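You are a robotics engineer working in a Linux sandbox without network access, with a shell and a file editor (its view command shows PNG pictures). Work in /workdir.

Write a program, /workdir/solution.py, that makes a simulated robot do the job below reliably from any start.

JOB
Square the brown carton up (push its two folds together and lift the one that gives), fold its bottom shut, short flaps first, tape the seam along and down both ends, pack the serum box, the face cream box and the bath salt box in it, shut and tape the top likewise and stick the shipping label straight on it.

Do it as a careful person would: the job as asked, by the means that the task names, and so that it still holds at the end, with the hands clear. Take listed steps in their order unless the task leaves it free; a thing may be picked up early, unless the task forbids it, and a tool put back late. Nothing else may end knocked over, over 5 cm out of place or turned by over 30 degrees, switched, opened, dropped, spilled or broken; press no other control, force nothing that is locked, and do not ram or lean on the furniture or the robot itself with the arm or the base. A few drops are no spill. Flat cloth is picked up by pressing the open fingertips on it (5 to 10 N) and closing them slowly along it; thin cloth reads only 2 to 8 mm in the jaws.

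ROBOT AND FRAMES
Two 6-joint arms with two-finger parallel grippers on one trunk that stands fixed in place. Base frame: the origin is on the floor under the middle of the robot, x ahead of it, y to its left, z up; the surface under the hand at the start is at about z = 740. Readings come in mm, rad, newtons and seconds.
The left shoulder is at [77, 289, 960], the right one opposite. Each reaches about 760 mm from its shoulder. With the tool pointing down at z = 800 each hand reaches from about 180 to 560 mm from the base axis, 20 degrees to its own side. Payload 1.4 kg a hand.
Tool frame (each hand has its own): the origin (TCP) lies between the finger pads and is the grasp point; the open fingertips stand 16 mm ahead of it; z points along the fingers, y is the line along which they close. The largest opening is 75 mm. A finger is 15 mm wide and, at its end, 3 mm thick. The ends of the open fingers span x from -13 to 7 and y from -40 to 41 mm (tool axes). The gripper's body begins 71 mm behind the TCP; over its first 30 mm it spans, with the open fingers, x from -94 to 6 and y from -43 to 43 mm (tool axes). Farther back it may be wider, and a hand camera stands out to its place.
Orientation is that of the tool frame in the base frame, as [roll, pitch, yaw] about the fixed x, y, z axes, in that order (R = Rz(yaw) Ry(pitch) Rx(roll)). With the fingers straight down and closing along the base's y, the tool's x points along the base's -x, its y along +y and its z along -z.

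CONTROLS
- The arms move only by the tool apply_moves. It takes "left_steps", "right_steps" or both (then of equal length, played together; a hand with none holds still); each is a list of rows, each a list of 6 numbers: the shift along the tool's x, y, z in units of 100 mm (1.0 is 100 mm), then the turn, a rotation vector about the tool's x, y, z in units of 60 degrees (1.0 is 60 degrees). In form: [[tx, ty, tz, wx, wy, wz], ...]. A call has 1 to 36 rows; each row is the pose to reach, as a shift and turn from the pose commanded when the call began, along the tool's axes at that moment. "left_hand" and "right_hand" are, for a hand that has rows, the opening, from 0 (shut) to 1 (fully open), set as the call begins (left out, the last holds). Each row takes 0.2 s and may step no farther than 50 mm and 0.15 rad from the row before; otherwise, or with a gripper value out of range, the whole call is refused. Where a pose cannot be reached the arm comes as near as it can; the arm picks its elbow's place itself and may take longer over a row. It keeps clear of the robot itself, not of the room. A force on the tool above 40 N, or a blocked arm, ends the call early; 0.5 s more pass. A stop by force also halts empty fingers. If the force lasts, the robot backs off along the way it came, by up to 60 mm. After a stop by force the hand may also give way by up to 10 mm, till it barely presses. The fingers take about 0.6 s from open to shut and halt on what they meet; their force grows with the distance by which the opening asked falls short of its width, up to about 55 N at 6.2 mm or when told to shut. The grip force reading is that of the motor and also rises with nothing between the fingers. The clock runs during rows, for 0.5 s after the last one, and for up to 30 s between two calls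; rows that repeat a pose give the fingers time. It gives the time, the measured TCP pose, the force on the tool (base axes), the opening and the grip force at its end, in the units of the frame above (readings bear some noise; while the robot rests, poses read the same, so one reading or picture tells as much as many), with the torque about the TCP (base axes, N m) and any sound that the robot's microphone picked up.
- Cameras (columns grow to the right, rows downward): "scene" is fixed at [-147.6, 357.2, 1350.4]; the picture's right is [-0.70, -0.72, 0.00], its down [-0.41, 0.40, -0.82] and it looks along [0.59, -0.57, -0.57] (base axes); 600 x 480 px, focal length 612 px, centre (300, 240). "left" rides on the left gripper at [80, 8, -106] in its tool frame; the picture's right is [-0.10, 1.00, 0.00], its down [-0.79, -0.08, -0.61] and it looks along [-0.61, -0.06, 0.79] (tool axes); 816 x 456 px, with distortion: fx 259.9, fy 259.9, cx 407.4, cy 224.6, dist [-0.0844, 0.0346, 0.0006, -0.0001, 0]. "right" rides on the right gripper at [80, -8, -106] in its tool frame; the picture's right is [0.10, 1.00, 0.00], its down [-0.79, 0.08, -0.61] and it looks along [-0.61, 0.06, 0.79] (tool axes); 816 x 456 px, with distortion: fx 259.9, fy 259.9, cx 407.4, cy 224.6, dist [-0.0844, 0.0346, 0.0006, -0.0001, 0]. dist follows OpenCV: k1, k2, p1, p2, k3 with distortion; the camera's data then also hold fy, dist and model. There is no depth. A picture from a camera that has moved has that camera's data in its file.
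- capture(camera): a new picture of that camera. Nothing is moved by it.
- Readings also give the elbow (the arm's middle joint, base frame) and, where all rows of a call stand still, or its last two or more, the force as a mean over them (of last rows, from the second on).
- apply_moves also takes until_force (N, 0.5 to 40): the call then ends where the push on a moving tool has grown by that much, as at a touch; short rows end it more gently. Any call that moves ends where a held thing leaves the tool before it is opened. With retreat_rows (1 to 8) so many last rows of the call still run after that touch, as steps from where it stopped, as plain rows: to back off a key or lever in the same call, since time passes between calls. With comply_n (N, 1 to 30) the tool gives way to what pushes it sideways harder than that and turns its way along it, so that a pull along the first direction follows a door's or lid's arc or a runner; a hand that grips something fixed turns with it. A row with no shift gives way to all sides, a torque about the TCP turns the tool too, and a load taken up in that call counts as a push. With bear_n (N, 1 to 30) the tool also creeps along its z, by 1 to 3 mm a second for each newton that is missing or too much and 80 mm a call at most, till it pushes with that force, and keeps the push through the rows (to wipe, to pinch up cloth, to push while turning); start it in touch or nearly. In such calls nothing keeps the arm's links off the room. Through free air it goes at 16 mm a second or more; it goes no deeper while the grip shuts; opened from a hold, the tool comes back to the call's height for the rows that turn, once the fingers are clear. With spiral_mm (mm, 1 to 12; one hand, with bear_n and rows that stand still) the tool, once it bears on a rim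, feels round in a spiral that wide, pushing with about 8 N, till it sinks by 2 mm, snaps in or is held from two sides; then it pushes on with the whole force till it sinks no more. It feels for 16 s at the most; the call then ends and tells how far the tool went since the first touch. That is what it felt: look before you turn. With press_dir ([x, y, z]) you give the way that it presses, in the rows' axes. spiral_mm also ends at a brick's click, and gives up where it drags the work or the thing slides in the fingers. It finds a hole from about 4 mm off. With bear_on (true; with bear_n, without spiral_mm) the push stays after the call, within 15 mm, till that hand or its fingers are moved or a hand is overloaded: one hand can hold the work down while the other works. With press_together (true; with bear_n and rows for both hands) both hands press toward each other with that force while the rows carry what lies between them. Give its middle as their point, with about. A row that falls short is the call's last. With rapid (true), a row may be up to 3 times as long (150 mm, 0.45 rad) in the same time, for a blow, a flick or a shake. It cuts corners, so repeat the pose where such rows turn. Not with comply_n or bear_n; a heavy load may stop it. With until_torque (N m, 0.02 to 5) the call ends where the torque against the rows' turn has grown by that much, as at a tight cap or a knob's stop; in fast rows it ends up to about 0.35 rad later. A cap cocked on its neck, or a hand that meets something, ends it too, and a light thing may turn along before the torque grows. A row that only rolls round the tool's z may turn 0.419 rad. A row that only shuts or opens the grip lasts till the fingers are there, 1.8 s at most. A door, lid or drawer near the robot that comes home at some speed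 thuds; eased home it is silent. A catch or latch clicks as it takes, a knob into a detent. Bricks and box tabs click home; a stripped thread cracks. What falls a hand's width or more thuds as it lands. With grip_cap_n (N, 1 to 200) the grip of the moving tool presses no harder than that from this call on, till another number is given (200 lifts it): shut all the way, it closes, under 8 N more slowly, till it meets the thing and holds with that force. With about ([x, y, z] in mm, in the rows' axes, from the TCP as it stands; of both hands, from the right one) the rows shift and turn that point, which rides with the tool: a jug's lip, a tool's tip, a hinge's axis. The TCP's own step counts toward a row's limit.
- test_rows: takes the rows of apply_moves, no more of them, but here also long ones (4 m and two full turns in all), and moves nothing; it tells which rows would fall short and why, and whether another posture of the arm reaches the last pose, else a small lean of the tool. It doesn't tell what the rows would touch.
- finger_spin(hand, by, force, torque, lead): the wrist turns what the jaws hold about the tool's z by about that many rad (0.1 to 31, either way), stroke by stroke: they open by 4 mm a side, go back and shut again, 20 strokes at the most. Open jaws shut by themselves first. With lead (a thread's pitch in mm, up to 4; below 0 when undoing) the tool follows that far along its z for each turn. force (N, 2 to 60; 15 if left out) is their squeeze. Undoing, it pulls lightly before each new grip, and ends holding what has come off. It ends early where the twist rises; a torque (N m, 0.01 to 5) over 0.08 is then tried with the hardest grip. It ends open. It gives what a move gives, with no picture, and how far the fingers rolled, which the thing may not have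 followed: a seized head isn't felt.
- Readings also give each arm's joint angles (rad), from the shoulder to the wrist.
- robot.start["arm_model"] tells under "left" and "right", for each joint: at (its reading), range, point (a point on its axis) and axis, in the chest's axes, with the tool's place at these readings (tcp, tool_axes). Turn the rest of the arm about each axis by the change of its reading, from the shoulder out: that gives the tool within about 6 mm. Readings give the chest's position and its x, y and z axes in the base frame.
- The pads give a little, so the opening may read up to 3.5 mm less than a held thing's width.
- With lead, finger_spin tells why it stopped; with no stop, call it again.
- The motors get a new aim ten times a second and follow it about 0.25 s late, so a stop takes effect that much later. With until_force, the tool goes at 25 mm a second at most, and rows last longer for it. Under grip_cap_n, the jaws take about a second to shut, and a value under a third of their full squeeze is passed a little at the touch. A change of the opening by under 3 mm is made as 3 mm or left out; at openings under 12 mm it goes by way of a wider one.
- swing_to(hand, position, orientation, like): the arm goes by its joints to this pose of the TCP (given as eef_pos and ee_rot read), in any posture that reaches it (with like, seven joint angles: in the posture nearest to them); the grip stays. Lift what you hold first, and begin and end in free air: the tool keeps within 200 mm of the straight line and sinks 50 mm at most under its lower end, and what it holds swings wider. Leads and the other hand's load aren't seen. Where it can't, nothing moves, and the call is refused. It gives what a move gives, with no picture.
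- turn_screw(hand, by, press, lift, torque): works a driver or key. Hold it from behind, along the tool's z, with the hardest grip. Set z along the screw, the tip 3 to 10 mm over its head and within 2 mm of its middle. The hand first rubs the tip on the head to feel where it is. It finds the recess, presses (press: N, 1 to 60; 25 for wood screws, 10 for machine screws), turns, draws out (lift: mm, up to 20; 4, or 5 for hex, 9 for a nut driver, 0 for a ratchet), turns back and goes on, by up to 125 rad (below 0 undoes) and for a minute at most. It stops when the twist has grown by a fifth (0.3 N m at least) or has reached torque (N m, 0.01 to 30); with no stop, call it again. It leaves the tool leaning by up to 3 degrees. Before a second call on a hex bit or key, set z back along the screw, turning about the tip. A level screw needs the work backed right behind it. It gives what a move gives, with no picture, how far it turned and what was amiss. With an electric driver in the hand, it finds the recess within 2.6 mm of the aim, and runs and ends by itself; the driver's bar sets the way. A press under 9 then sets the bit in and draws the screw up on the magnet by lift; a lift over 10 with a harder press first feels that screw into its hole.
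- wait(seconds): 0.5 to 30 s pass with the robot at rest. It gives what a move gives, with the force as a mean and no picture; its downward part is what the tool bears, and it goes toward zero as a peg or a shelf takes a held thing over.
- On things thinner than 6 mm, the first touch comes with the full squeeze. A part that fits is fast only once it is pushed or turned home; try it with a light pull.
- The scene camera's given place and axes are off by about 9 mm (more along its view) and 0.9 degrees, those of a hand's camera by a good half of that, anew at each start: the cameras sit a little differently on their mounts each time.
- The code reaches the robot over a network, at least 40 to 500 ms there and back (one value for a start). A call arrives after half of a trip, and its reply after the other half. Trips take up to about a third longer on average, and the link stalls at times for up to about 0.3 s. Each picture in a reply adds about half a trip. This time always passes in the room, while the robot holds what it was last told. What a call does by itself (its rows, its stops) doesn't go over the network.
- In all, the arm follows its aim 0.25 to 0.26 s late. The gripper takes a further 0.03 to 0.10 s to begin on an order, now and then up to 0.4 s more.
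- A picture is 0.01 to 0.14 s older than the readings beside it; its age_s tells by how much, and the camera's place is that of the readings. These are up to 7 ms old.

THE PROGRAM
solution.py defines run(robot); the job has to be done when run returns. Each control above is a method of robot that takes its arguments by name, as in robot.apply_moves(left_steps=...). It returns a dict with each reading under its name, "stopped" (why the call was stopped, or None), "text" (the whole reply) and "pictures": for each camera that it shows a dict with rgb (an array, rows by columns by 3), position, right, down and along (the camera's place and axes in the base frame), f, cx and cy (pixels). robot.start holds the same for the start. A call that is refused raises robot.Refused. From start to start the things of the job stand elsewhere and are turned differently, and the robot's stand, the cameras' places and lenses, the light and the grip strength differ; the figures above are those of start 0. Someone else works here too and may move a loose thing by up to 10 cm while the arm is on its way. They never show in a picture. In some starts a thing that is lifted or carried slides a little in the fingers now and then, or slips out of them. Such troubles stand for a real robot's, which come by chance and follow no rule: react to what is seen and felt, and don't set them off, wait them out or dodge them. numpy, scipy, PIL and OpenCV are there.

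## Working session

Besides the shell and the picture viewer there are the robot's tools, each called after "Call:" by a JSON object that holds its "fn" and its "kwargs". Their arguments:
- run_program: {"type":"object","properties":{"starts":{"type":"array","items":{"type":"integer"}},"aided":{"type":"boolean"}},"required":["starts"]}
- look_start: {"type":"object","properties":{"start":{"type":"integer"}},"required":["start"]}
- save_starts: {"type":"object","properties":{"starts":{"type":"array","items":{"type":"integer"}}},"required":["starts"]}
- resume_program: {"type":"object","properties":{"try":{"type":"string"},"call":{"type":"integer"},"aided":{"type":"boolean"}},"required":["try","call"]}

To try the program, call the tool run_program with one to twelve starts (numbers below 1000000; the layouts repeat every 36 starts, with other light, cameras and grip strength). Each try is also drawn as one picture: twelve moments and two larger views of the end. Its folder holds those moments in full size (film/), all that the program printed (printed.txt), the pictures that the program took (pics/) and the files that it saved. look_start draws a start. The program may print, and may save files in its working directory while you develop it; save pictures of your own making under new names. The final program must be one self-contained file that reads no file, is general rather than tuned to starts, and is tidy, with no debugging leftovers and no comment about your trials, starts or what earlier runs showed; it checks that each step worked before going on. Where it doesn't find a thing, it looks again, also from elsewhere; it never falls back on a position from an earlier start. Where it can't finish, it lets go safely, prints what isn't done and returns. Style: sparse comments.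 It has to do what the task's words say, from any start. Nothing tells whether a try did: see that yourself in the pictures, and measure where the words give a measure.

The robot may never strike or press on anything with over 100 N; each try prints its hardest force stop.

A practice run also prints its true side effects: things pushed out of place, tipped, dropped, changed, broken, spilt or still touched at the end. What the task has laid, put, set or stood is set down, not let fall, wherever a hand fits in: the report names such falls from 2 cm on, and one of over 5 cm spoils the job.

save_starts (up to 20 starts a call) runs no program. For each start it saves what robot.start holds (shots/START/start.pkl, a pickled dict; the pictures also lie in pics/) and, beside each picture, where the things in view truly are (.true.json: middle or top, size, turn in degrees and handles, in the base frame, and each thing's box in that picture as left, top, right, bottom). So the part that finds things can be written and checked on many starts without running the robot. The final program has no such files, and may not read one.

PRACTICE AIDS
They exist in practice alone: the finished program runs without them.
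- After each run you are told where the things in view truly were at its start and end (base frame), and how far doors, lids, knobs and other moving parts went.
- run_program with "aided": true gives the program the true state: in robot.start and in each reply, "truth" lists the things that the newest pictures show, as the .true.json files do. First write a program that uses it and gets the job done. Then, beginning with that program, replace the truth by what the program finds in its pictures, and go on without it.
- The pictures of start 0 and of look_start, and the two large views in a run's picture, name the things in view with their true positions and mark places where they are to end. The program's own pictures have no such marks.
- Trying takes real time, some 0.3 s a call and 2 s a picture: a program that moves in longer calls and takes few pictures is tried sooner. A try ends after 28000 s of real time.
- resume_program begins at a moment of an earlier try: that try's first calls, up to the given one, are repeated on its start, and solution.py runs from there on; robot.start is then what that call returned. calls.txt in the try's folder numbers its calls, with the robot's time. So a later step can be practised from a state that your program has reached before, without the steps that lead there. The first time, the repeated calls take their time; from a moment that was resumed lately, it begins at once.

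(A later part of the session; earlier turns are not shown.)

```bash
cd /workdir; cat lib/a_geom.py lib/b_motion.py
```

```text
import contextlib
import copy
import itertools
import re

import cv2
import numpy as np
from scipy.optimize import least_squares
from scipy.spatial.transform import Rotation

HANDS = ("left", "right")
OTHER = {"left": "right", "right": "left"}
SIDE = {"left": 1.0, "right": -1.0}
X, Y, Z = np.eye(3)
TABLE = 740.0


# ---------------------------------------------------------------- geometry

def unit(v):
    v = np.asarray(v, float)
    return v / np.linalg.norm(v, axis=-1, keepdims=True)


def dot(a, b):
    return (a * b).sum(-1)


def rot(axis, deg):
    v = unit(axis) * np.radians(np.asarray(deg, float))[..., None]
    return Rotation.from_rotvec(v.reshape(-1, 3)).as_matrix().reshape(v.shape[:-1] + (3, 3))


def rotvec(R):
    return Rotation.from_matrix(R.reshape(-1, 3, 3)).as_rotvec().reshape(R.shape[:-1])


def pose(p=(0, 0, 0), R=np.eye(3)):
    p, R = np.asarray(p, float), np.asarray(R, float)
    T = np.zeros(np.broadcast_shapes(p.shape[:-1], R.shape[:-2]) + (4, 4))
    T[..., :3, :3], T[..., :3, 3], T[..., 3, 3] = R, p, 1.0
    return T


def inv(T):
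    return np.linalg.inv(T)


def put(T, pts):
    return np.asarray(pts, float) @ T[:3, :3].T + T[:3, 3]


def spun(R, v):
    return (R[..., :3, :3] @ np.asarray(v, float)[..., None])[..., 0]


def frame(z, x):
    """Axes with the given z, and x as near to the given one as can be."""
    z = unit(z)
    x = unit(x - z * dot(np.asarray(x, float), z)[..., None])
    z = np.broadcast_to(z, x.shape)
    return np.stack([x, np.cross(z, x), z], -1)


def heading(deg):
    a = np.radians(deg)
    return np.stack([np.cos(a), np.sin(a), 0.0 * a], -1)


def bearing(v):
    return float(np.degrees(np.arctan2(v[1], v[0])))


def wrap(deg, period=360.0):
    return (deg + period / 2) % period - period / 2


def grid_of(*axes):
    return np.array(list(itertools.product(*axes)), float)


def shifted(T, d):
    return pose(T[..., :3, 3] + d, T[..., :3, :3])


def blend(A, B, s):
    R = A[:3, :3] @ Rotation.from_rotvec(s * rotvec(A[:3, :3].T @ B[:3, :3])).as_matrix()
    return pose(A[:3, 3] + s * (B[:3, 3] - A[:3, 3]), R)


def apart(A, B):
    """Distance and angle between poses."""
    cos = ((A[..., :3, :3] * B[..., :3, :3]).sum((-1, -2)) - 1) / 2
    return np.linalg.norm(B[..., :3, 3] - A[..., :3, 3], axis=-1), np.arccos(np.clip(cos, -1, 1))


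def orientations(axis, upto, step=12, rolls=20):
    """Tool orientations whose fingers lie within upto degrees of axis."""
    F = frame(axis, np.array([-1.0, 0.013, -0.7]))
    zs = [F[:, 2]]
    for t in np.radians(np.arange(step, upto + 1, step)):
        a = np.linspace(0, 2 * np.pi, max(4, int(2 * np.pi * np.sin(t) / np.radians(step))), endpoint=False)
        zs += list(np.c_[np.sin(t) * np.cos(a), np.sin(t) * np.sin(a), np.full(len(a), np.cos(t))] @ F.T)
    return (frame(np.array(zs), F[:, 0] + 0.01)[:, None] @ rot(Z, np.arange(0, 360, rolls))).reshape(-1, 3, 3)


# ---------------------------------------------------------------- the arm

Q_LO = np.array([-2.583, -1.536, 0.035, -1.536, 0.035, -2.059])
Q_HI = np.array([3.019, 2.059, 3.054, 1.536, 3.107, 2.059])
UPPER, FORE, FORE_BEND = 264.0, float(np.hypot(245.0, 60.0)), float(np.arctan2(60.0, 245.0))
WRIST, HAND_LEN, HAND_OFF = 74.0, 166.3, 44.0
TIP = np.array([1.0, 0.0, 16.0])
TIP_CORNERS = np.array([[x, y, 16.0] for x in (7, -5) for y in (2, -2)])


def root(hand):
    return np.array([60.0, 300.0 * SIDE[hand], 960.0])


def nominal_mount(hand):
    return pose([79.5, 7.7 * SIDE[hand], -106.0], frame([-0.6092, -0.0597 * SIDE[hand], 0.7908], [-0.0975 * SIDE[hand], 0.9952, 0.0]))


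def links(hand, q):
    """Points on the six joint axes, the axes, and the tool's pose."""
    s = SIDE[hand]
    q1, q2, q3, q4, q5, q6 = (np.asarray(q)[..., i, None] for i in range(6))
    e = np.cos(q1) * X - s * np.sin(q1) * Y
    n = np.cos(q1) * Y + s * np.sin(q1) * X
    along = lambda a: np.sin(a) * e + np.cos(a) * Z
    shoulder = root(hand) + 20.0 * e
    elbow = shoulder + UPPER * along(q2)
    wrist = elbow + FORE * along(q2 + q3 - FORE_BEND)
    d = along(q2 + q3 + q4)
    centre = wrist + WRIST * d
    b = s * (q5 - np.pi / 2)
    z, y0 = np.cos(b) * d + np.sin(b) * n, np.cos(b) * n - np.sin(b) * d
    k = np.cross(n, d)
    x = np.cos(q6) * k - s * np.sin(q6) * y0
    T = pose(centre + HAND_LEN * z + HAND_OFF * x, np.stack([x, np.cross(z, x), z], -1))
    points = np.stack([root(hand) + 0 * e, shoulder, elbow, wrist, centre, centre], -2)
    return points, np.stack([-s * Z + 0 * e, n, n, n, -s * k, -s * z], -2), T


def fk(hand, q):
    return links(hand, q)[2]


def ik(hand, T):
    """Joint angles for a tool pose, and the reach to spare in units of 100 mm."""
    s = SIDE[hand]
    x, z = T[..., :3, 0], T[..., :3, 2]
    v = T[..., :3, 3] - HAND_LEN * z - HAND_OFF * x - root(hand)
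    yaw = np.arctan2(v[..., 1], v[..., 0])
    e, n = heading(np.degrees(yaw)), heading(np.degrees(yaw) + 90)
    b = np.arcsin(np.clip(dot(z, n), -1, 1))
    a4 = np.arctan2(dot(z, e), z[..., 2]) % (2 * np.pi)
    d = np.sin(a4)[..., None] * e + np.cos(a4)[..., None] * Z
    r, h = dot(v, e) - 20.0 - WRIST * np.sin(a4), v[..., 2] - WRIST * np.cos(a4)
    reach = np.hypot(r, h)
    bend = np.arccos(np.clip((reach ** 2 - UPPER ** 2 - FORE ** 2) / (2 * UPPER * FORE), -1, 1))
    q2 = np.arctan2(r, h) - np.arctan2(FORE * np.sin(bend), UPPER + FORE * np.cos(bend))
    q3 = bend + FORE_BEND
    y0 = np.cos(b)[..., None] * n - np.sin(b)[..., None] * d
    roll = np.arctan2(dot(x, y0), dot(x, np.cross(y0, z)))
    return np.stack([-s * yaw, q2, q3, a4 - q2 - q3, np.pi / 2 + s * b, -s * roll], -1), (UPPER + FORE - 4.0 - reach) / 100.0


def hand_balls(opening):
    """Spheres (x, y, z, radius) round the hand in its tool frame; the first four are the fingertips."""
    finger = [(7, 2, 16), (-5, 2, 16), (7, 6, -10), (-22, 6, -10), (8, 15, -32), (-42, 15, -28), (-66, 20, -39),
              (-92, 24, -45), (8, 25, -60), (-42, 25, -60), (-92, 24, -65)]
    balls = [(x, s * (opening / 2 + y), z, 0) for x, y, z in finger for s in (-1, 1)]
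    balls += [(x, y, -85, 15) for x in (-8, -44, -80) for y in (-32, 0, 32)]
    balls += [(-44, 0, -120, 36), (-44, 0, -166, 46), (85, 0, -122, 24), (50, 0, -125, 9), (20, 0, -125, 9)]
    return np.array(balls, float)


def box(p, R, half):
    return pose(p, R), np.asarray(half, float)


def corners(T, half, more):
    """Points round a box that is widened by more."""
    return put(T, np.r_[grid_of((-1, 0, 1), (-1, 0, 1), (1,)), grid_of((-1, 1), (-1, 1), (-1,))] * (half + [more, more, 0]))


def box_gap(balls, T, half):
    d = np.abs((balls[..., :3] - T[:3, 3].astype(np.float32)) @ T[:3, :3].astype(np.float32)) - half.astype(np.float32)
    out = np.maximum(d, 0)
    return np.sqrt(np.einsum("...i,...i", out, out)) + np.minimum(np.maximum(np.maximum(d[..., 0], d[..., 1]), d[..., 2]), 0) - balls[..., 3]


def clearance(balls, boxes):
    gap = np.full(balls.shape[:-2], 200.0)
    for T, half in boxes:
        gap = np.minimum(gap, box_gap(balls, T, half).min(-1))
    return gap


def ball_gap(A, B):
    a, b = A[..., :3] - np.float32([400, 0, 900]), B[..., :3] - np.float32([400, 0, 900])
    d2 = dot(a, a)[..., :, None] + dot(b, b)[..., None, :] - 2 * a @ np.swapaxes(b, -1, -2)
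    return (np.sqrt(np.maximum(d2, 0)) - A[..., :, None, 3] - B[..., None, :, 3]).min((-1, -2))


TRUNK = [box([0, 0, 700], np.eye(3), [135, 360, 200])] + [box([60, y, 950], np.eye(3), [60, 60, 60]) for y in (-300, 300)]
TOP = [box([600, 0, TABLE - 50], np.eye(3), [450, 1200, 50])]
from a_geom import *
def trace(*a):  #D
    f = lambda w, i=0: w.arm.hand[0] + ':' + ','.join(f'{k[:4]}{m[i]:.1f}' for k, m in w.margins.items())  #D
    print('   ', *[f(x) if isinstance(x, Ways) else f(*x) if isinstance(x, tuple) and isinstance(x[0], Ways) else np.round(x, 1).tolist() if isinstance(x, (np.ndarray, float, np.floating)) else x for x in a], flush=True)  #D


# ---------------------------------------------------------------- moving

STIFFNESS = np.array([80.0, 80, 80, 10, 10, 10])
STICTION = np.array([.005, .012, .011, .010, .008, .007])
NO_FORCE = np.zeros(3)


class Failed(Exception):
    pass


class Stopped(Failed):
    pass


class Moved(Failed):
    pass


class Arm:
    """One arm: its calibration, what it was told, and what it holds."""

    def __init__(self, hand):
        self.hand = hand
        self.base, self.offset, self.mount = np.eye(4), np.zeros(6), nominal_mount(hand)
        self.q = self.read = self.command = self.aim = None
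        self.opening = self.width = 75.0
        self.push, self.play, self.gripping = NO_FORCE, np.zeros(6), False
        self.wood = np.zeros(3, np.float32)
        self.release()

    def hold(self, balls, weight=0.0, centre=NO_FORCE, lever=NO_FORCE):
        self.held, self.weight, self.centre, self.lever = balls, weight, centre, lever

    def release(self):
        self.hold(np.zeros((0, 4)))

    def tool(self, q):
        return self.base @ fk(self.hand, q + self.offset)

    @property
    def at(self):
        return self.tool(self.q)

    @property
    def goal(self):
        return self.tool(self.aim)

    def solve(self, T):
        """Joint readings for a true tool pose, and their least distance to a limit."""
        q, spare = ik(self.hand, inv(self.base) @ T)
        q = q - self.offset
        return q, np.minimum(np.minimum(q - Q_LO, Q_HI - q).min(-1), 3 * spare)

    def balls(self, q, opening=None):
        """Spheres round the hand, what it holds and, last of all, five along the forearm."""
        points, _, T = links(self.hand, q + self.offset)
        B = np.r_[hand_balls(self.width if opening is None else opening), self.held]
        k = np.linspace(0, 1, 5)[:, None]
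        P = np.concatenate([B[:, :3] @ np.swapaxes(T[..., :3, :3], -1, -2) + T[..., None, :3, 3],
                            points[..., 3:4, :] * (1 - k) + points[..., 2:3, :] * k], -2)
        radii = np.broadcast_to(np.r_[B[:, 3], 46, 38, 38, 45, 55][:, None], P.shape[:-1] + (1,))
        return np.concatenate([put(self.base, P), radii], -1).astype(np.float32)

    def lag(self, q, force):
        """How far the soft joints give under a force of the tool and the weight that it carries."""
        points, axes, T = links(self.hand, q)
        levers = lambda p: np.cross(axes, ((T[..., :3, 3] + spun(T, p))[..., None, :] - points) / 1000)
        return (dot(levers(self.lever), force[..., None, :]) + self.weight * levers(self.centre)[..., 2]) / STIFFNESS

    def told(self, T, force):
        """Spheres round the bare arm as it is commanded; by this the robot judges whether the arms would meet."""
        q = self.solve(T)[0]
        return np.delete(self.balls(q + self.lag(q, force), 26.0), slice(-5 - len(self.held), -5), -2)

    def order(self, q, force):
        self.play = np.clip(self.play + 1.5 * (q - self.aim), -STICTION, STICTION)
        self.aim, self.push = q, force
        return fk(self.hand, np.clip(q + self.play + self.lag(q, force), Q_LO + .01, Q_HI - .01))

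    def exerted(self):
        """The force of the tool, by how far the joints trail their command."""
        idle = self.lag(self.q, NO_FORCE)
        J = np.array([self.lag(self.q, e) - idle for e in np.eye(3)]).T
        return np.linalg.lstsq(J, ik(self.hand, self.command)[0] - self.q - self.play - idle, rcond=None)[0]


class Ways:
    """Candidate tool paths (candidates x keys) of one arm, scored by their worst margin; 1 is ample."""

    def __init__(self, arm, T, opening=0.0, count=600):
        q, room = arm.solve(T)
        keep = np.argsort(-room.min(1))[:max(int((room.min(1) > 0.08).sum()), 10)]
        self.arm, self.T, self.index, self.count = arm, T[keep], keep, count
        self.balls = arm.balls(q[keep], opening)
        self.margins = {"reach": room[keep].min(1) / 0.25, "trunk": clearance(self.balls[..., :-3, :], TRUNK).min(1) / 25}
        self.bonus = -0.12 * np.abs(q[keep, 0] - arm.aim).max(-1)

    def clear(self, name, boxes, mm, keys=slice(None), first=0):
        self.margins[name] = clearance(self.balls[:, keys, first:], boxes).min(1) / mm
        return self.prune()

    def slope(self, touched, keys, give=0.0):
        """The fingers have to stand off what their tips touch."""
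        far = np.minimum(np.linalg.norm(hand_balls(0)[4:, :3] - TIP, axis=1), 70)
        gaps = [box_gap(self.balls[:, k, 4:4 + len(far)], *b) / far for k, b in zip(keys, touched)]
        self.margins["slope"] = (np.min(gaps, (0, 2)) + give) / 0.25
        return self.prune()

    def score(self):
        M = np.array(list(self.margins.values()))
        return np.minimum(M.min(0), 1.3) + 0.2 * np.minimum(M, 2).mean(0) + self.bonus

    def prune(self, count=None):
        keep = np.argsort(-self.score())[:count or self.count]
        self.T, self.balls, self.index, self.bonus = self.T[keep], self.balls[keep], self.index[keep], self.bonus[keep]
        self.margins = {k: m[keep] for k, m in self.margins.items()}
        return self

    def margin(self, i=0):
        return np.min([m[i] for m in self.margins.values()], 0)

    def by_group(self, groups, size):
        """The best margin in each group of size candidates."""
        best = np.full(groups, -9.0)
        np.maximum.at(best, self.index // size, self.margin(slice(None)))
        return best

    def best(self):
        trace('way', self.arm.hand, self)  #D
        if self.margin() < 0:
            raise Failed("the hand cannot get there")
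        return list(self.T[0])


def best_pair(a, b, keys=(-1,)):
    """The best two ways of the two arms that keep apart."""
    ia, ib = (np.unique(np.geomspace(1, len(w.T), 36).astype(int) - 1) for w in (a, b))
    A, B = (w.balls[i][:, [min(k, w.T.shape[1] - 1) for k in keys], ::2] for w, i in ((a, ia), (b, ib)))
    gap = np.array([ball_gap(one, B).min(1) for one in A])
    sa, sb = a.score()[ia][:, None], b.score()[ib][None]
    i, j = np.unravel_index(np.argmax(np.minimum(np.minimum(sa, sb), (gap - 15) / 22) + 0.3 * (sa + sb)), gap.shape)
    trace('pair', round(float(gap[i, j])), (a, ia[i]), (b, ib[j]))  #D
    if min(a.margin(ia[i]), b.margin(ib[j]), gap[i, j]) < 0:
        raise Failed("the hands cannot get there")
    return a.T[ia[i]], b.T[ib[j]]


POINTING = orientations(-Z, 96)


def fingertip_paths(points, normals, turns=None, facing=0.15):
    """Poses of shut fingers whose tips touch a surface at the points, in all orientations that face it."""
    R = POINTING[:, None] if turns is None else (turns[:, None] @ POINTING[None, :, None]).reshape(-1, len(points), 3, 3)
    R = np.broadcast_to(R, (len(R), len(points), 3, 3))
    R = R[(dot(R[..., 2], normals) < -facing).all(1)]
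    return touching(points, normals, R)


def touching(points, normals, R):
    tips = TIP_CORNERS @ np.swapaxes(R, -1, -2)
    middle = tips.mean(-2)
    sunk = dot(tips, normals[..., None, :]).min(-1) - dot(middle, normals)
    return pose(points - middle - sunk[..., None] * normals, R)


def resting_pose(hand):
    return pose([300, 380 * SIDE[hand], 980], frame([0.2, 0, -1], -X))


class Mover:
    def __init__(self, robot):
        self.robot, self.heard = robot, ""
        self.arms = {h: Arm(h) for h in HANDS}
        self.left, self.right = self.arms["left"], self.arms["right"]
        self.rng = np.random.default_rng(0)
        self.note(robot.start)
        for arm in self.arms.values():
            arm.command, arm.aim = arm.read, arm.q

    def note(self, reply):
        for h, arm in self.arms.items():
            if h + "_eef_pos" in reply:
                arm.read = pose(reply[h + "_eef_pos"], Rotation.from_euler("xyz", reply[h + "_ee_rot"]).as_matrix())
                arm.q, arm.opening = np.delete(reply[h + "_joint angles"], 2), reply[h + "_opening"]
        return reply

    def call(self, name, **args):
        return self.note(getattr(self.robot, name)(**args))

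    def play(self, paths, grips=None, hold=0, fast=False, **options):
        """Runs lists of (joint readings, force) as rows."""
        grips = grips or {}
        paths = {h: paths.get(h) or [(self.arms[h].aim, self.arms[h].push)] for h in {*paths, *grips}}
        count = max(map(len, paths.values())) + hold
        keys = {h: [self.arms[h].order(*p[min(i, len(p) - 1)]) for i in range(count)] for h, p in paths.items()}
        for h, width in grips.items():
            self.arms[h].width, self.arms[h].gripping = width, False
            options[h + "_hand"] = width / 75.0
        if fast:
            options["rapid"] = True
        rows, resumes = self.rows(keys, fast), 4
        while rows:
            steps = {}
            for h, p in rows.items():
                D = inv(self.arms[h].command) @ np.array(p[:36])
                steps[h + "_steps"] = np.c_[D[:, :3, 3] / 100, rotvec(D[:, :3, :3]) / (np.pi / 3)].tolist()
                self.arms[h].command = p[:36][-1]
            reply = self.call("apply_moves", **steps, **options)
            self.heard += "".join(line for line in reply["text"].splitlines() if line.startswith("heard"))
            if not reply["stopped"] and "out of reach" not in reply["text"]:
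                rows = {h: p[36:] for h, p in rows.items() if p[36:]}
                continue
            # A stop resets the commands of both arms. A hand that only touched a thing may also be said to have lost it.
            lost = re.search(r"row (\d+) \((\w+) hand\): the held thing", reply["stopped"] or "")
            if not (lost and resumes) or self.arms[lost[2]].gripping:
                self.settle()
                raise Stopped(reply["stopped"] or "a pose is out of reach")
            left = {h: p[min(int(lost[1]), len(p)) - 1:] for h, p in rows.items()}
            keys = {h: left.get(h) or [arm.command] * len(next(iter(left.values()))) for h, arm in self.arms.items()}
            self.resync()
            rows, resumes = self.rows({h: [blend(self.arms[h].command, p[0], 0.5)] + p for h, p in keys.items()}, fast), resumes - 1

    def rows(self, keys, fast):
        """The commands that lead through the keys in steps that are allowed."""
        limit = np.array([49.0, 0.148]) * (3 if fast else 1)
        legs = {h: list(zip([self.arms[h].command] + p, p)) for h, p in keys.items()}
        parts = np.max([[np.max(apart(*leg) / limit) for leg in p] for p in legs.values()], 0).astype(int) + 1
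        return {h: [blend(*leg, (j + 1) / n) for leg, n in zip(p, parts) for j in range(n)] for h, p in legs.items()}

    def resync(self):
        """Sets the arms' commands to where they stand."""
        for arm in self.arms.values():
            arm.command = arm.read
            with contextlib.suppress(self.robot.Refused):
                self.call("swing_to", hand=arm.hand, position=arm.read[:3, 3].tolist(), like=np.insert(arm.q, 2, 0.0).tolist(),
                          orientation=Rotation.from_matrix(arm.read[:3, :3]).as_euler("xyz").tolist())

    def settle(self):
        self.resync()
        for arm in self.arms.values():
            arm.aim, arm.push, arm.play = arm.q, NO_FORCE, np.zeros(6)

    def grip(self, hand, force, hold, **goal):
        self.go(grips={hand: 0}, hold=hold, options=dict(grip_cap_n=force), **goal)
        self.arms[hand].gripping = True
        return self.arms[hand].opening

    def ungrip(self, hand, opening, hold, **goal):
        self.go(grips={hand: opening}, hold=hold, options=dict(grip_cap_n=200), **goal)

    def go(self, mm=35.0, rad=0.12, rows=1, grips=None, hold=0, options=None, **goals):
        """Straight moves, in step for both hands, through lists of poses or of (pose, force)."""
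        legs = {}
        for h, G in goals.items():
            G = [g if isinstance(g, tuple) else (g, NO_FORCE) for g in (G if isinstance(G, list) else [G])]
            legs[h] = [(self.arms[h].goal, self.arms[h].push)] + G
        paths = {h: [] for h in legs}
        for i in range(max(map(len, legs.values()), default=1) - 1):
            moving = {h: L[i:i + 2] for h, L in legs.items() if i + 1 < len(L)}
            n = max([rows] + [int(np.ceil(np.max(apart(a[0], b[0]) / np.array([mm, rad])))) for a, b in moving.values()])
            for h, ((A, f), (B, g)) in moving.items():
                for s in np.arange(1, n + 1) / n:
                    paths[h].append((self.arms[h].solve(blend(A, B, s))[0], f + (g - f) * s))
        self.play(paths, grips, hold, **(options or {}))

    def curve(self, arm, goal, boxes, other, opening, margin=25.0):
        """A joint-space curve to goal that keeps off the boxes and the other arm, and how badly it fails to."""
        s = np.linspace(0, 1, 25)[:, None]
        line, bows = arm.aim + s * (goal - arm.aim), np.c_[3 * s * (1 - s) ** 2, 3 * s * s * (1 - s)]

        def gaps(Q):
            B = arm.balls(Q, opening)
            gap = np.minimum(clearance(B, boxes), clearance(B[..., :-3, :], TRUNK))
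            return B, gap if other is None else np.minimum(gap, ball_gap(B, other) - 35)

        ends, end_gaps = gaps(line[[0, -1]])

        def cost(bend):
            Q = np.clip(line + bows @ bend, np.minimum(Q_LO + .05, line), np.maximum(Q_HI - .05, line))
            Q[..., 2] = np.maximum(Q[..., 2], np.minimum(0.55, line[:, 2]))
            B, gap = gaps(Q)
            away = [np.linalg.norm(B[..., ::6, :3] - e[::6, :3], axis=-1).min(-1) for e in ends]
            need = np.minimum(margin, np.minimum(end_gaps[0] + 0.15 * away[0], end_gaps[1] + 0.15 * away[1]) - 2)
            T = fk(arm.hand, Q)
            mm, rad = apart(T[..., 1:, :, :], T[..., :-1, :, :])
            short = np.maximum(need - gap, 0)
            return np.maximum(mm / 45, rad / 0.14).sum(-1) + short.sum(-1) + 2 * short.max(-1), short.max(-1), Q

        best = [c[0] for c in cost(np.zeros((1, 2, 6)))]
        for attempt in range(4):
            if best[1] < 4 + 2 * attempt:
                break
            mean, spread = np.zeros((2, 6)), np.full((2, 6), 0.3 + 0.15 * attempt)
            for _ in range(7):
                bend = mean + spread * self.rng.standard_normal((40, 2, 6))
                bend[0] = mean
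                total, short, Q = cost(bend)
                elite = np.argsort(total)[:6]
                mean, spread = bend[elite].mean(0), 0.5 * spread + 0.4 * bend[elite].std(0)
                if total[elite[0]] < best[0]:
                    best = [total[elite[0]], short[elite[0]], Q[elite[0]]]
        return best[2], best[1]

    def travel(self, boxes, grips=None, speed=1.0, **goals):
        """Free moves round the obstacles, of both hands at once where they can pass each other."""
        grips = grips or {}
        wide = {h: max(arm.width, grips.get(h, 0)) for h, arm in self.arms.items()}
        goal = {h: self.arms[h].solve(T)[0] for h, T in goals.items()}
        shape = lambda h, q: self.arms[h].balls(q, wide[h])
        if len(goal) == 2:
            plan = {h: self.curve(self.arms[h], goal[h], boxes, None, wide[h]) for h in HANDS}
            gap = ball_gap(*(shape(h, plan[h][0]) for h in HANDS))
            if gap.min() < min(58, gap[0] - 2, gap[-1] - 2):
                first = max(HANDS, key=lambda h: ball_gap(shape(h, plan[h][0]), shape(OTHER[h], self.arms[OTHER[h]].aim)).min())
                for h in (first, OTHER[first]):
                    self.travel(boxes, {k: v for k, v in grips.items() if k == h}, speed, **{h: goals[h]})
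                return
        else:
            plan = {h: self.curve(self.arms[h], goal[h], boxes, shape(OTHER[h], self.arms[OTHER[h]].aim), wide[h]) for h in goal}
        if max(short for _, short in plan.values()) > 18:
            raise Failed("no free way for the arm")
        steps = [apart(T[1:], T[:-1]) for T in (fk(h, Q) for h, (Q, _) in plan.items())]
        time = np.r_[0, np.cumsum(np.max([np.maximum(mm / 45, rad / 0.135) for mm, rad in steps], 0) / speed + 1e-6)]
        when = np.linspace(0, time[-1], int(time[-1]) + 2)[1:]
        paths = {h: [(q, NO_FORCE) for q in np.array([np.interp(when, time, c) for c in Q.T]).T] for h, (Q, _) in plan.items()}
        self.play(paths, grips, fast=speed > 1)
```

```bash
cd /workdir; cat lib/b5_look.py lib/d_tape.py
```

```text
from b4_carton import *


# ---------------------------------------------------------------- looking

SIGHTLINES = orientations(-Z, 60, 10)
GAZES = frame([[0, -0.45, 1]] + [[s * x, y, 1] for x, y in ((0.4, -0.35), (0.75, -0.2), (0.9, 0.05)) for s in (-1, 1)], X)
UNSEEN = [box([600, 0, TABLE], np.eye(3), [430, 1200, 100]), box([900, 0, 900], np.eye(3), [280, 1200, 200])]


def is_sure(name, share, count, score):
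    return count > 8 and share > 0.38 and score > (0.22 if name == "flat carton" else 0.6)


def strayed(p, last, period=360):
    return np.linalg.norm(p[:2] - last[:2]) + 1.5 * abs(wrap(p[2] - last[2], period))


class Finder(Mover):
    def __init__(self, robot):
        super().__init__(robot)
        self.places, self.clutter, self.carton, self.edge = {}, [], None, 150.0

    def things(self, *but):
        return self.clutter + [outline(name, p) for name, p in self.places.items() if name not in but]

    def room(self, *but):
        return TOP + self.things(*but)

    def around(self, *but):
        return self.room(*but) + (self.carton.bulk() if self.carton else [])

    def reach(self, hand, T, opening=None):
        """One hand goes to T while the other makes way."""
        self.travel(self.around(), {} if opening is None else {hand: opening}, **{hand: T, OTHER[hand]: resting_pose(OTHER[hand])})

    def look(self, *hands):
        return [View(self.call("capture", camera=h)["pictures"][h], self.arms[h], self.arms[OTHER[h]]) for h in hands]

    def survey(self):
        """Looks the table over with both hands, calibrates the arms on these pictures and finds the things."""
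        views = [View(self.robot.start["pictures"][h], self.arms[h], self.arms[OTHER[h]]) for h in HANDS]
        for q in SURVEY:
            self.travel(UNSEEN, **{h: fk(h, q) for h in HANDS})
            views += self.look(*HANDS)
        calibration = Calibration(views)
        calibration.solve()
        calibration.apply()
        balance(views)
        found = {name: find(views, name, [450, -150, 0], (260, 560), 180) for name in SHAPES}
        cloud = calibration.apply(levelling(views, {name: f[0] for name, f in found.items() if name != "label" and f[1] > 0.25}))
        found = {name: find(views, name, f[0], 15, 5) for name, f in found.items()}
        self.places = {name: f[0] for name, f in found.items()}
        self.edge = front_edge(views)
        self.clutter = clutter(views, cloud, self.things(), self.edge)
        self.surveyed(found, views)  #D
        for name, (_, *marks) in found.items():
            if not is_sure(name, *marks):
                self.locate(name)

    def viewpoint(self, hand, points, other, rise, swing):
        """A pose from which the hand's camera sees the points past its shut fingers, from rise degrees up."""
        arm, middle = self.arms[hand], points.mean(0)
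        lens = View(self.robot.start["pictures"][hand], arm, None, 0.0)
        far = 1.7 * np.linalg.norm(points - middle, axis=1).max() + 60
        cameras = np.concatenate([pose(middle - k * far * SIGHTLINES[:, :, 2], SIGHTLINES @ gaze.T) for k in (0.8, 1.0, 1.25) for gaze in GAZES])
        w = Ways(arm, (cameras @ inv(arm.mount))[:, None])
        T = cameras[w.index]
        seen = pick_pixels(cv2.erode(lens.free, np.ones((15, 15))), lens.pixels((points - T[:, None, :3, 3]) @ T[:, :3, :3])).mean(1)
        wanted = heading(bearing(root(hand) - middle) + swing) * np.cos(np.radians(rise)) + np.sin(np.radians(rise)) * Z
        side = T[:, :3, 3] - middle
        w.bonus += 4 * seen + 5 * unit(side) @ wanted - np.linalg.norm(side, axis=1) / far
        w.margins["reach"] = w.margins["reach"] + 0.4
        w.margins["other"] = (ball_gap(w.prune(1500).balls[:, 0], other) - 30) / 45
        return w.clear("room", self.around(), 35).best()[0]

    def sight(self, points, hands=HANDS, rise=62.0, swings=(0, 0)):
        """Pictures of the points from above, each hand's from a side that is swung round from its own."""
        goals = {h: resting_pose(h) for h in HANDS}
        for h in hands:
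            other = self.arms[OTHER[h]]
            goals[h] = self.viewpoint(h, points, other.balls(other.solve(goals[other.hand])[0], 0.0), rise, swings[HANDS.index(h)])
        self.travel(self.around(), dict.fromkeys(hands, 0), **goals)
        return self.look(*hands)

    def spot(self, name, views, span, turn=180):
        """Whether the pictures show a thing near its last place; if so, its place is renewed."""
        p, *marks = find(views, name, self.places[name], span, turn, self.carton.bulk() if self.carton else ())
        p, marks = self.spotted(name, views, span, turn, p, marks)  #D
        if is_sure(name, *marks):
            self.places[name] = p
        return is_sure(name, *marks)

    def glimpse(self, name, *hands):
        """Whether hands that are close to a thing see it in its place."""
        views = self.look(*hands)
        p, *marks = find(views, name, self.places[name], 50, 14, self.carton.bulk() if self.carton else ())
        self.spotted(name, views, 50, 14, p, marks, True)  #D
        there = strayed(p, self.places[name], SHAPES[name].period) < 20 and marks[0] > 0.4
        if there and name != "flat carton":
            self.places[name] = p
        return there

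    def locate(self, name):
        y = self.places[name][1]
        hands = HANDS if abs(y) < 350 else ["left" if y > 0 else "right"]
        for span, rise, swing in ((130, 68, 0), (200, 75, 60), (400, 55, -40)):
            if self.spot(name, self.sight(corners(*outline(name, self.places[name]), span / 3), hands, rise, (swing, -swing)), span):
                return self.places[name]
        raise Failed(f"the {name} is not to be seen")

    def approach(self, name, go, hands, slack=12.0):
        """Goes to a thing and makes sure that it still lies there."""
        last = self.places[name]
        go()
        if not self.glimpse(name, *hands):
            if strayed(self.locate(name), last, SHAPES[name].period) > slack:
                raise Moved(f"the {name} has moved")
            go()

    def likeliest(self, views, guesses, span, turn):
        fits = []
        for guess in guesses:
            fits.append(follow(views, guess, span, turn, self.things()))
            if fits[-1][1] > 0.47:
                break
        return self.tracked(views, span, turn, fits)  #D
        return max(fits, key=lambda f: f[1])

    def track(self, *others, rise=62, swings=(0, 0)):
        """Renews the carton's state; others are further ways in which it may have come to rest. Gives the pictures."""
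        c, views = self.carton, []
        for span, turn, least, *side in ((110, 25, 0.43, rise, swings), (140, 45, 0.39, 70, (50, -50)), (200, 90, 0.35, 52, (-30, 30))):
            views += self.sight(corners(*c.bulk()[0], span / 5), HANDS, *side)
            found, share, count = self.likeliest(views, [c, *others, *c.variants()], span, turn)
            if share > least and count > 40:
                self.carton = found
                return views
        raise Failed("the carton is not to be seen")

    def approach_carton(self, go, hands):
        """Goes to the carton and makes sure that it still stands there."""
        c = self.carton
        go()
        views = self.look(*hands)
        p, share, count = fit(views, c.model, c.state, c.spread, self.things(), (12, 8, 5, 3.5), c.faint)
        self.confirmed(views, p, share, count)  #D
        if count > 12 and (share < 0.4 or count > 25 and strayed(p, c.state) > 11):
            self.track()
            if strayed(self.carton.state, c.state) > 9:
                raise Moved("the carton has moved")
            self.carton = c
            go()

    def withdraw(self):
        """Takes the empty hands back from whatever they touch."""
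        free = [arm for arm in self.arms.values() if not len(arm.held)]
        for back in (0, 45):
            with contextlib.suppress(Stopped):
                goals = {arm.hand: arm.at @ pose([0, 0, -back]) for arm in free}
                goals = {h: shifted(T, 0.4 * back * Z) for h, T in goals.items() if self.arms[h].solve(shifted(T, 0.4 * back * Z))[1] > 0.02}
                grips = {arm.hand: min(arm.opening + 14, 75) for arm in free if not back}
                if goals or grips:
                    self.go(mm=15, rows=3, grips=grips, options=dict(grip_cap_n=200), **goals)

    def persist(self, act, review, done=None, tries=4):
        """Repeats act, and after it review, until done (or until act runs through)."""
        for _ in range(tries):
            if done and done():
                return
            try:
                act()
                if not done:
                    return
            except Moved as why:
                trace('MOVED', str(why))  #D
                continue
            except Failed as why:
                trace('RETRY', str(why))  #D
                self.withdraw()
            try:
                review()
            except Stopped as why:
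                trace('AGAIN', str(why))  #D
                self.withdraw()
                review()
        if not (done and done()):
            raise Failed("it did not work in several tries")
from c_flaps import *


# ---------------------------------------------------------------- the tape gun

ROLLER = np.array([141.5, -50.5, 29.0])
GUN_BALLS = np.array([[141.5, -50.5, 29, 24], [118, -26, 29, 26], [-45, -17, 29, 21], [-90, -17, 29, 21], [-138, -17, 29, 21]] +
                     [[*(26 * heading(a) + [36.5, 9, 29]), 32] for a in range(0, 360, 72)])
# The roller's way in legs of (along the carton, height over the rim, pitch of the handle, push along, push down).
TAPE_RUN = dict(near=[(160, -70, 85, 0, 0)],
                start=[(131, -69, 85, 0, 0), (125.5, -68, 85, -4, 0), (125.5, -66, 85, -5, -0.5)],
                up=[(125.5, -22, 85, -5, -1)],
                over=[(125.5, -10, 85, -1.5, -1), (125, 6, 85, -1, -1), (120, 18, 85, -0.5, -0.5), (108, 18, 85, -0.5, 0), (103, 14, 85, -0.5, 5),
                      (45, 15, 88, -0.5, 8)],
                along=[(5, 15, 78, 0, 8), (-30, 15, 68, 0, 8), (-65, 15, 54, 0, 8), (-100, 15, 42, 0, 7), (-110, 15, 40, 0, 5), (-120, 15, 39, -1, 2.5),
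                       (-133, 13, 38, -1, 0), (-134, -10, 37, 0, 0)],
                end=[(-125.5, -12, 37, 3, 0.5), (-125.5, -15, 37, 5, 0.5)],
                down=[(-125.5, -78, 37, 5, 0.5)],
                cut=[(-125.5, -79, 45, 5, 0.5), (-125.5, -73, 53, 4, 0), (-140, -62, 55, 0, 0), (-165, -45, 55, 0, 0), (-170, 25, 60, 0, 0)])


def gun_grasp(flipped=1, along=-55.0, tilt=25.0, lean=0.0):
    return pose(np.multiply.outer(along, X) + [0, -17, 22], rot(X, lean) @ rot(Y, -tilt) @ frame(-Z, -X) @ rot(Z, 180 * flipped))


def moved_balls(T, balls):
    points = T[..., None, :3, 3] + spun(T[..., None, :, :], balls[:, :3])
    return np.concatenate([points, np.broadcast_to(balls[:, 3:], points.shape[:-1] + (1,))], -1)


TAPING = gun_grasp()
HOLDING = 12.0
CARRYING = grid_of((0, 1), (-55, -80), (0, 15, 30), (0, -12, -24))


class Taper(Folder):
    def carry_ways(self, places):
        """Ways to grasp the gun where it lies and to let it go at each of the places."""
        up, down = placed(self.places["gun"]) @ gun_grasp(*CARRYING.T), placed(places)[:, None] @ gun_grasp(*CARRYING.T[:3])
        T = np.stack(np.broadcast_arrays(up, down), 2).reshape(-1, 2, 4, 4)
        w = Ways(self.right, np.concatenate([T, T @ pose([0, 0, -70])], 1), 46, len(T))
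        w.bonus = -0.5 * np.abs(dot(w.T[:, 0, :3, 2], heading(self.places["gun"][2])) - 0.2) + 0.04 * CARRYING[w.index % len(CARRYING), 3]
        return w.clear("room", self.things("gun", "flat carton"), 20)

    def parking(self):
        """A place for the gun, away from the work, where the hand can take it the way that it tapes."""
        now = self.places["gun"]
        P = grid_of(np.arange(max(self.edge + 75, 330), 540, 30), np.arange(now[1] - 80, -520, 30), range(0, 80, 10))
        T = placed(P) @ TAPING
        w = Ways(self.right, np.stack([T, T @ pose([0, 0, -70])], 1), 46, len(P)).clear("room", self.things("gun", "flat carton"), 20)
        balls = moved_balls(placed(P), GUN_BALLS)
        margin = np.min([w.by_group(len(P), 1), self.carry_ways(P).by_group(len(P), len(CARRYING)), clearance(balls, self.things("gun")) / 20], 0)
        best = np.argmax(np.minimum(margin, 1.1) - 0.002 * np.maximum((balls[..., 1] + balls[..., 3]).max(1), -640) + 0.05 * np.minimum(margin, 2))
        trace('parking', P[best], margin[best])  #D
        return P[best]

    def return_gun(self):
        """Puts the gun back where it lay, or as near to there as the hand reaches."""
        steps = grid_of((0, -14, -26), (0, 14, 26), (0, -9, -18, 9))
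        steps = steps[np.linalg.norm(steps[:, :2], axis=1) < 32]
        margin = self.carry_ways(self.gun_home + steps).by_group(len(steps), len(CARRYING))
        self.move_gun(self.gun_home + steps[np.argmax(np.minimum(margin, 0.8) - np.linalg.norm(steps, axis=1) / 100)])

    def take_gun(self, *style):
        grasp, at = gun_grasp(*style[:3]), lambda: placed(self.places["gun"]) @ gun_grasp(*style)
        self.approach("gun", lambda: self.reach("right", at() @ pose([0, 0, -70]), 46), ["right"], 18)
        T, D = at(), inv(grasp)
        self.go(mm=20, right=[T @ pose([0, 0, -45]), T])
        width = self.grip("right", 200, 3)
        self.show('gun gripped')  #D
        if not 15 < width < 28:
            raise Failed("the gun is not in the hand")
        self.grasp, self.gun_place = grasp, self.places.pop("gun")
        self.right.hold(moved_balls(D, GUN_BALLS), 4.2, put(D, [10, 0, 25]), put(D, ROLLER))
        self.right.width = 24.0
        self.go(mm=25, right=shifted(T, 80 * Z))

    def put_gun(self, place):
        T = placed(place) @ self.grasp
        self.travel(self.around(), right=shifted(T, 70 * Z))
        self.go(mm=14, hold=1, right=[shifted(T, 12 * Z), (T, -2 * Z)])
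        self.right.release()
        self.places["gun"] = place
        self.go(rows=2, right=T)
        self.go(grips=dict(right=46), hold=2)
        self.go(right=T @ pose([0, 0, -70]))

    def drop_check(self):
        """After a mishap with the gun: lays it down, or finds it if it has left the hand."""
        if len(self.right.held) and self.right.opening > 15:
            return self.put_gun(self.gun_place)
        if len(self.right.held):
            gun = self.right.at @ inv(self.grasp)
            self.places["gun"] = np.r_[gun[:2, 3], bearing(gun[:3, 0])]
            self.right.release()
            self.withdraw()
        self.locate("gun")

    def move_gun(self, place):
        def act():
            w = self.carry_ways(place[None])
            w.best()
            self.take_gun(*CARRYING[w.index[0]])
            self.put_gun(place)

        def review():
            if len(self.right.held) or not self.glimpse("gun", "right"):
                self.drop_check()

        there = lambda p: np.linalg.norm(p[:2] - place[:2]) < 18 and abs(wrap(p[2] - place[2])) < 7
        self.persist(act, review, lambda: there(self.places["gun"]))

    def off_the_run(self, w, key, run):
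        """Scores the left hand's ways by their distance from the gun and from the right arm."""
        T, forces = (np.array(part) for part in zip(*run))
        told = self.left.told(w.T[:, key], -HOLDING * Z)
        w.margins["arm"] = (np.min([ball_gap(told, one) for one in self.right.told(T, forces)], 0) - 36) / 18
        balls = w.balls[:, key].copy()
        balls[:, -3:, 3] += [20, 40, 40]
        w.margins["gun"] = (np.min([ball_gap(balls, one) for one in moved_balls(T @ inv(TAPING), GUN_BALLS)], 0) - 5) / 22
        return w.clear("room", self.room(), 25)

    def hold_ways(self, c, run):
        """Where the left hand can press both long flaps down, a finger on each."""
        flip, lean, side, twist = grid_of((1, -1), (10, 20, 30, 40, 50), (-6, 0, 6), (-12, 0, 12)).T
        R = rot(Z, twist) @ rot(-c.v, lean) @ rot(c.u, side) @ frame(-Z, flip[:, None] * c.u)
        w = Ways(self.left, pose(c.point(-68, 0) + np.array([62, 20, 4])[:, None] * Z - (R @ TIP)[:, None], R[:, None]), 30)
        w.bonus -= (0.04 * np.abs(side) + 0.02 * np.abs(twist) + 0.015 * lean)[w.index]
        return self.off_the_run(w, 2, run["start"] + run["up"] + run["over"])

    def beside_ways(self, c, run):
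        """Where the left hand can press on the far flap while the gun passes."""
        spots = [c.point(u, v, 3)[None] for u in (-45, -15, 15) for v in (50, 58)]
        w = Ways(self.left, np.concatenate([fingertip_paths(p, Z[None], facing=0.45) for p in spots]), 0.0, 2000)
        w.bonus += -0.5 * w.T[:, 0, 2, 2] - 0.003 * np.abs((w.T[:, 0, :3, 3] - c.point(0, 0)) @ c.u)
        return self.off_the_run(w.slope([c.flap("B", 90)], [0]), 0, run["over"][-1:] + run["along"] + run["down"] + run["cut"])

    def tape_margin(self, c):
        run = self.tape_run(c)
        reach = self.right.solve(np.array([T for leg in run.values() for T, _ in leg]))[1].min()
        return min(reach / 0.4, self.beside_ways(c, run).margin() - 0.25)

    def tape_run(self, c):
        def key(u, up, pitch, along, down):
            R = frame(-c.v, np.cos(np.radians(pitch)) * c.u - np.sin(np.radians(pitch)) * Z)
            return pose(c.point(u, 0, up - 1) - R @ ROLLER, R) @ TAPING, along * c.u - down * Z

        return {name: [key(*k) for k in leg] for name, leg in TAPE_RUN.items()}

    def lay_tape(self):
        """While the left hand holds the flaps shut, the gun rolls up one end wall, along the seam and down the other."""
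        c = self.carton
        run = self.tape_run(c)
        (above, halfway, down), (press,) = self.hold_ways(c, run).best(), self.beside_ways(c, run).best()
        self.approach_carton(lambda: self.travel(self.around(), dict(left=75), left=above), ["left"])
        self.go(mm=10, left=[(blend(above, halfway, 0.5), NO_FORCE), (halfway, -7 * Z)])
        self.show('halfway')  #D
        self.go(rows=3, grips=dict(left=26), left=(down, -13 * Z))
        self.show('held')  #D
        if self.left.at[2, 3] > down[2, 3] + 12:
            raise Failed("the flaps do not go down")
        self.carton = Sealed(c.state, c.rim)
        self.travel(self.around(), right=run["near"][0][0])
        aside = self.roll(run["near"])[1] * -Z
        aside += self.roll(run["start"], aside)[1] @ c.u * c.u
        heard = self.roll(run["up"], aside)[0]
        if "rip" not in heard:
            raise Failed("the tape does not take")
        self.roll(run["over"], aside)
        self.go(mm=14, left=[down, shifted(down, 30 * Z)])
        self.go(grips=dict(left=0), left=shifted(press, 30 * Z))
        self.go(mm=12, rows=3, left=[press, (press, -HOLDING * Z)])
        self.show('beside')  #D
        aside = aside * [1, 1, 0]
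        aside -= self.roll(run["along"], aside)[1] * Z
        aside += self.roll(run["end"], aside)[1] @ c.u * c.u
        self.roll(run["down"], aside)
        if "snap" not in self.roll(run["cut"], aside)[0]:
            raise Failed("the tape is not cut")
        self.go(left=[press, shifted(press, 35 * Z)])

    def roll(self, leg, aside=0.0):
        """Runs a leg of the roller's way. Gives what was heard, and how far the roller ends from its aim."""
        self.heard = ""
        self.go(mm=10, right=[(shifted(T, aside), force) for T, force in leg])
        self.roller(self.heard)  #D
        return self.heard, put(self.right.at, self.right.lever) - put(self.right.goal, self.right.lever)

    def check_tape(self):
        """Looks whether the flaps are shut, and how far the tape runs."""
        rim, creased = self.carton.rim, dict(L=90, R=90, F=48, B=48)
        views = self.track(Carton(self.carton.state, rim, **creased), rise=50, swings=(0, 100))
        self.carton = follow(views, Sealed(self.carton.state, rim), 15, 4)[0]
        seam, *ends = self.carton.tape_shares(views)
        self.tape_seen(views, seam, ends)  #D
        self.taped = seam > 0.85 and not any(end < 0.6 for end in ends)
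        if not seam > 0.12:
            self.carton = follow(views, Carton(self.carton.state, rim, **creased), 15, 4)[0]

    def tape(self):
        def act():
            if not len(self.right.held):
                if not isinstance(self.carton, Sealed):
                    self.centre(self.tape_margin)
                T = placed(self.places["gun"]) @ TAPING
                if self.right.solve(np.array([T, T @ pose([0, 0, -70])]))[1].min() < 0.08:
                    self.move_gun(self.parking())
                self.take_gun()
            self.lay_tape()
            self.put_gun(self.gun_place)

        def review():
            if len(self.right.held) or not self.glimpse("gun", "right"):
                self.back_off()
                self.drop_check()
            self.check_tape()

        self.taped = False
        self.persist(act, review, lambda: self.taped)

    def back_off(self):
        """Takes the gun straight up and off the carton."""
        if len(self.right.held) and self.right.opening > 15:
            at = self.right.at
            off = put(at, self.right.lever) - self.carton.point(0, 0, -150)
            with contextlib.suppress(Stopped):
                self.go(mm=12, right=[at, shifted(at, 45 * unit(off))])
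```

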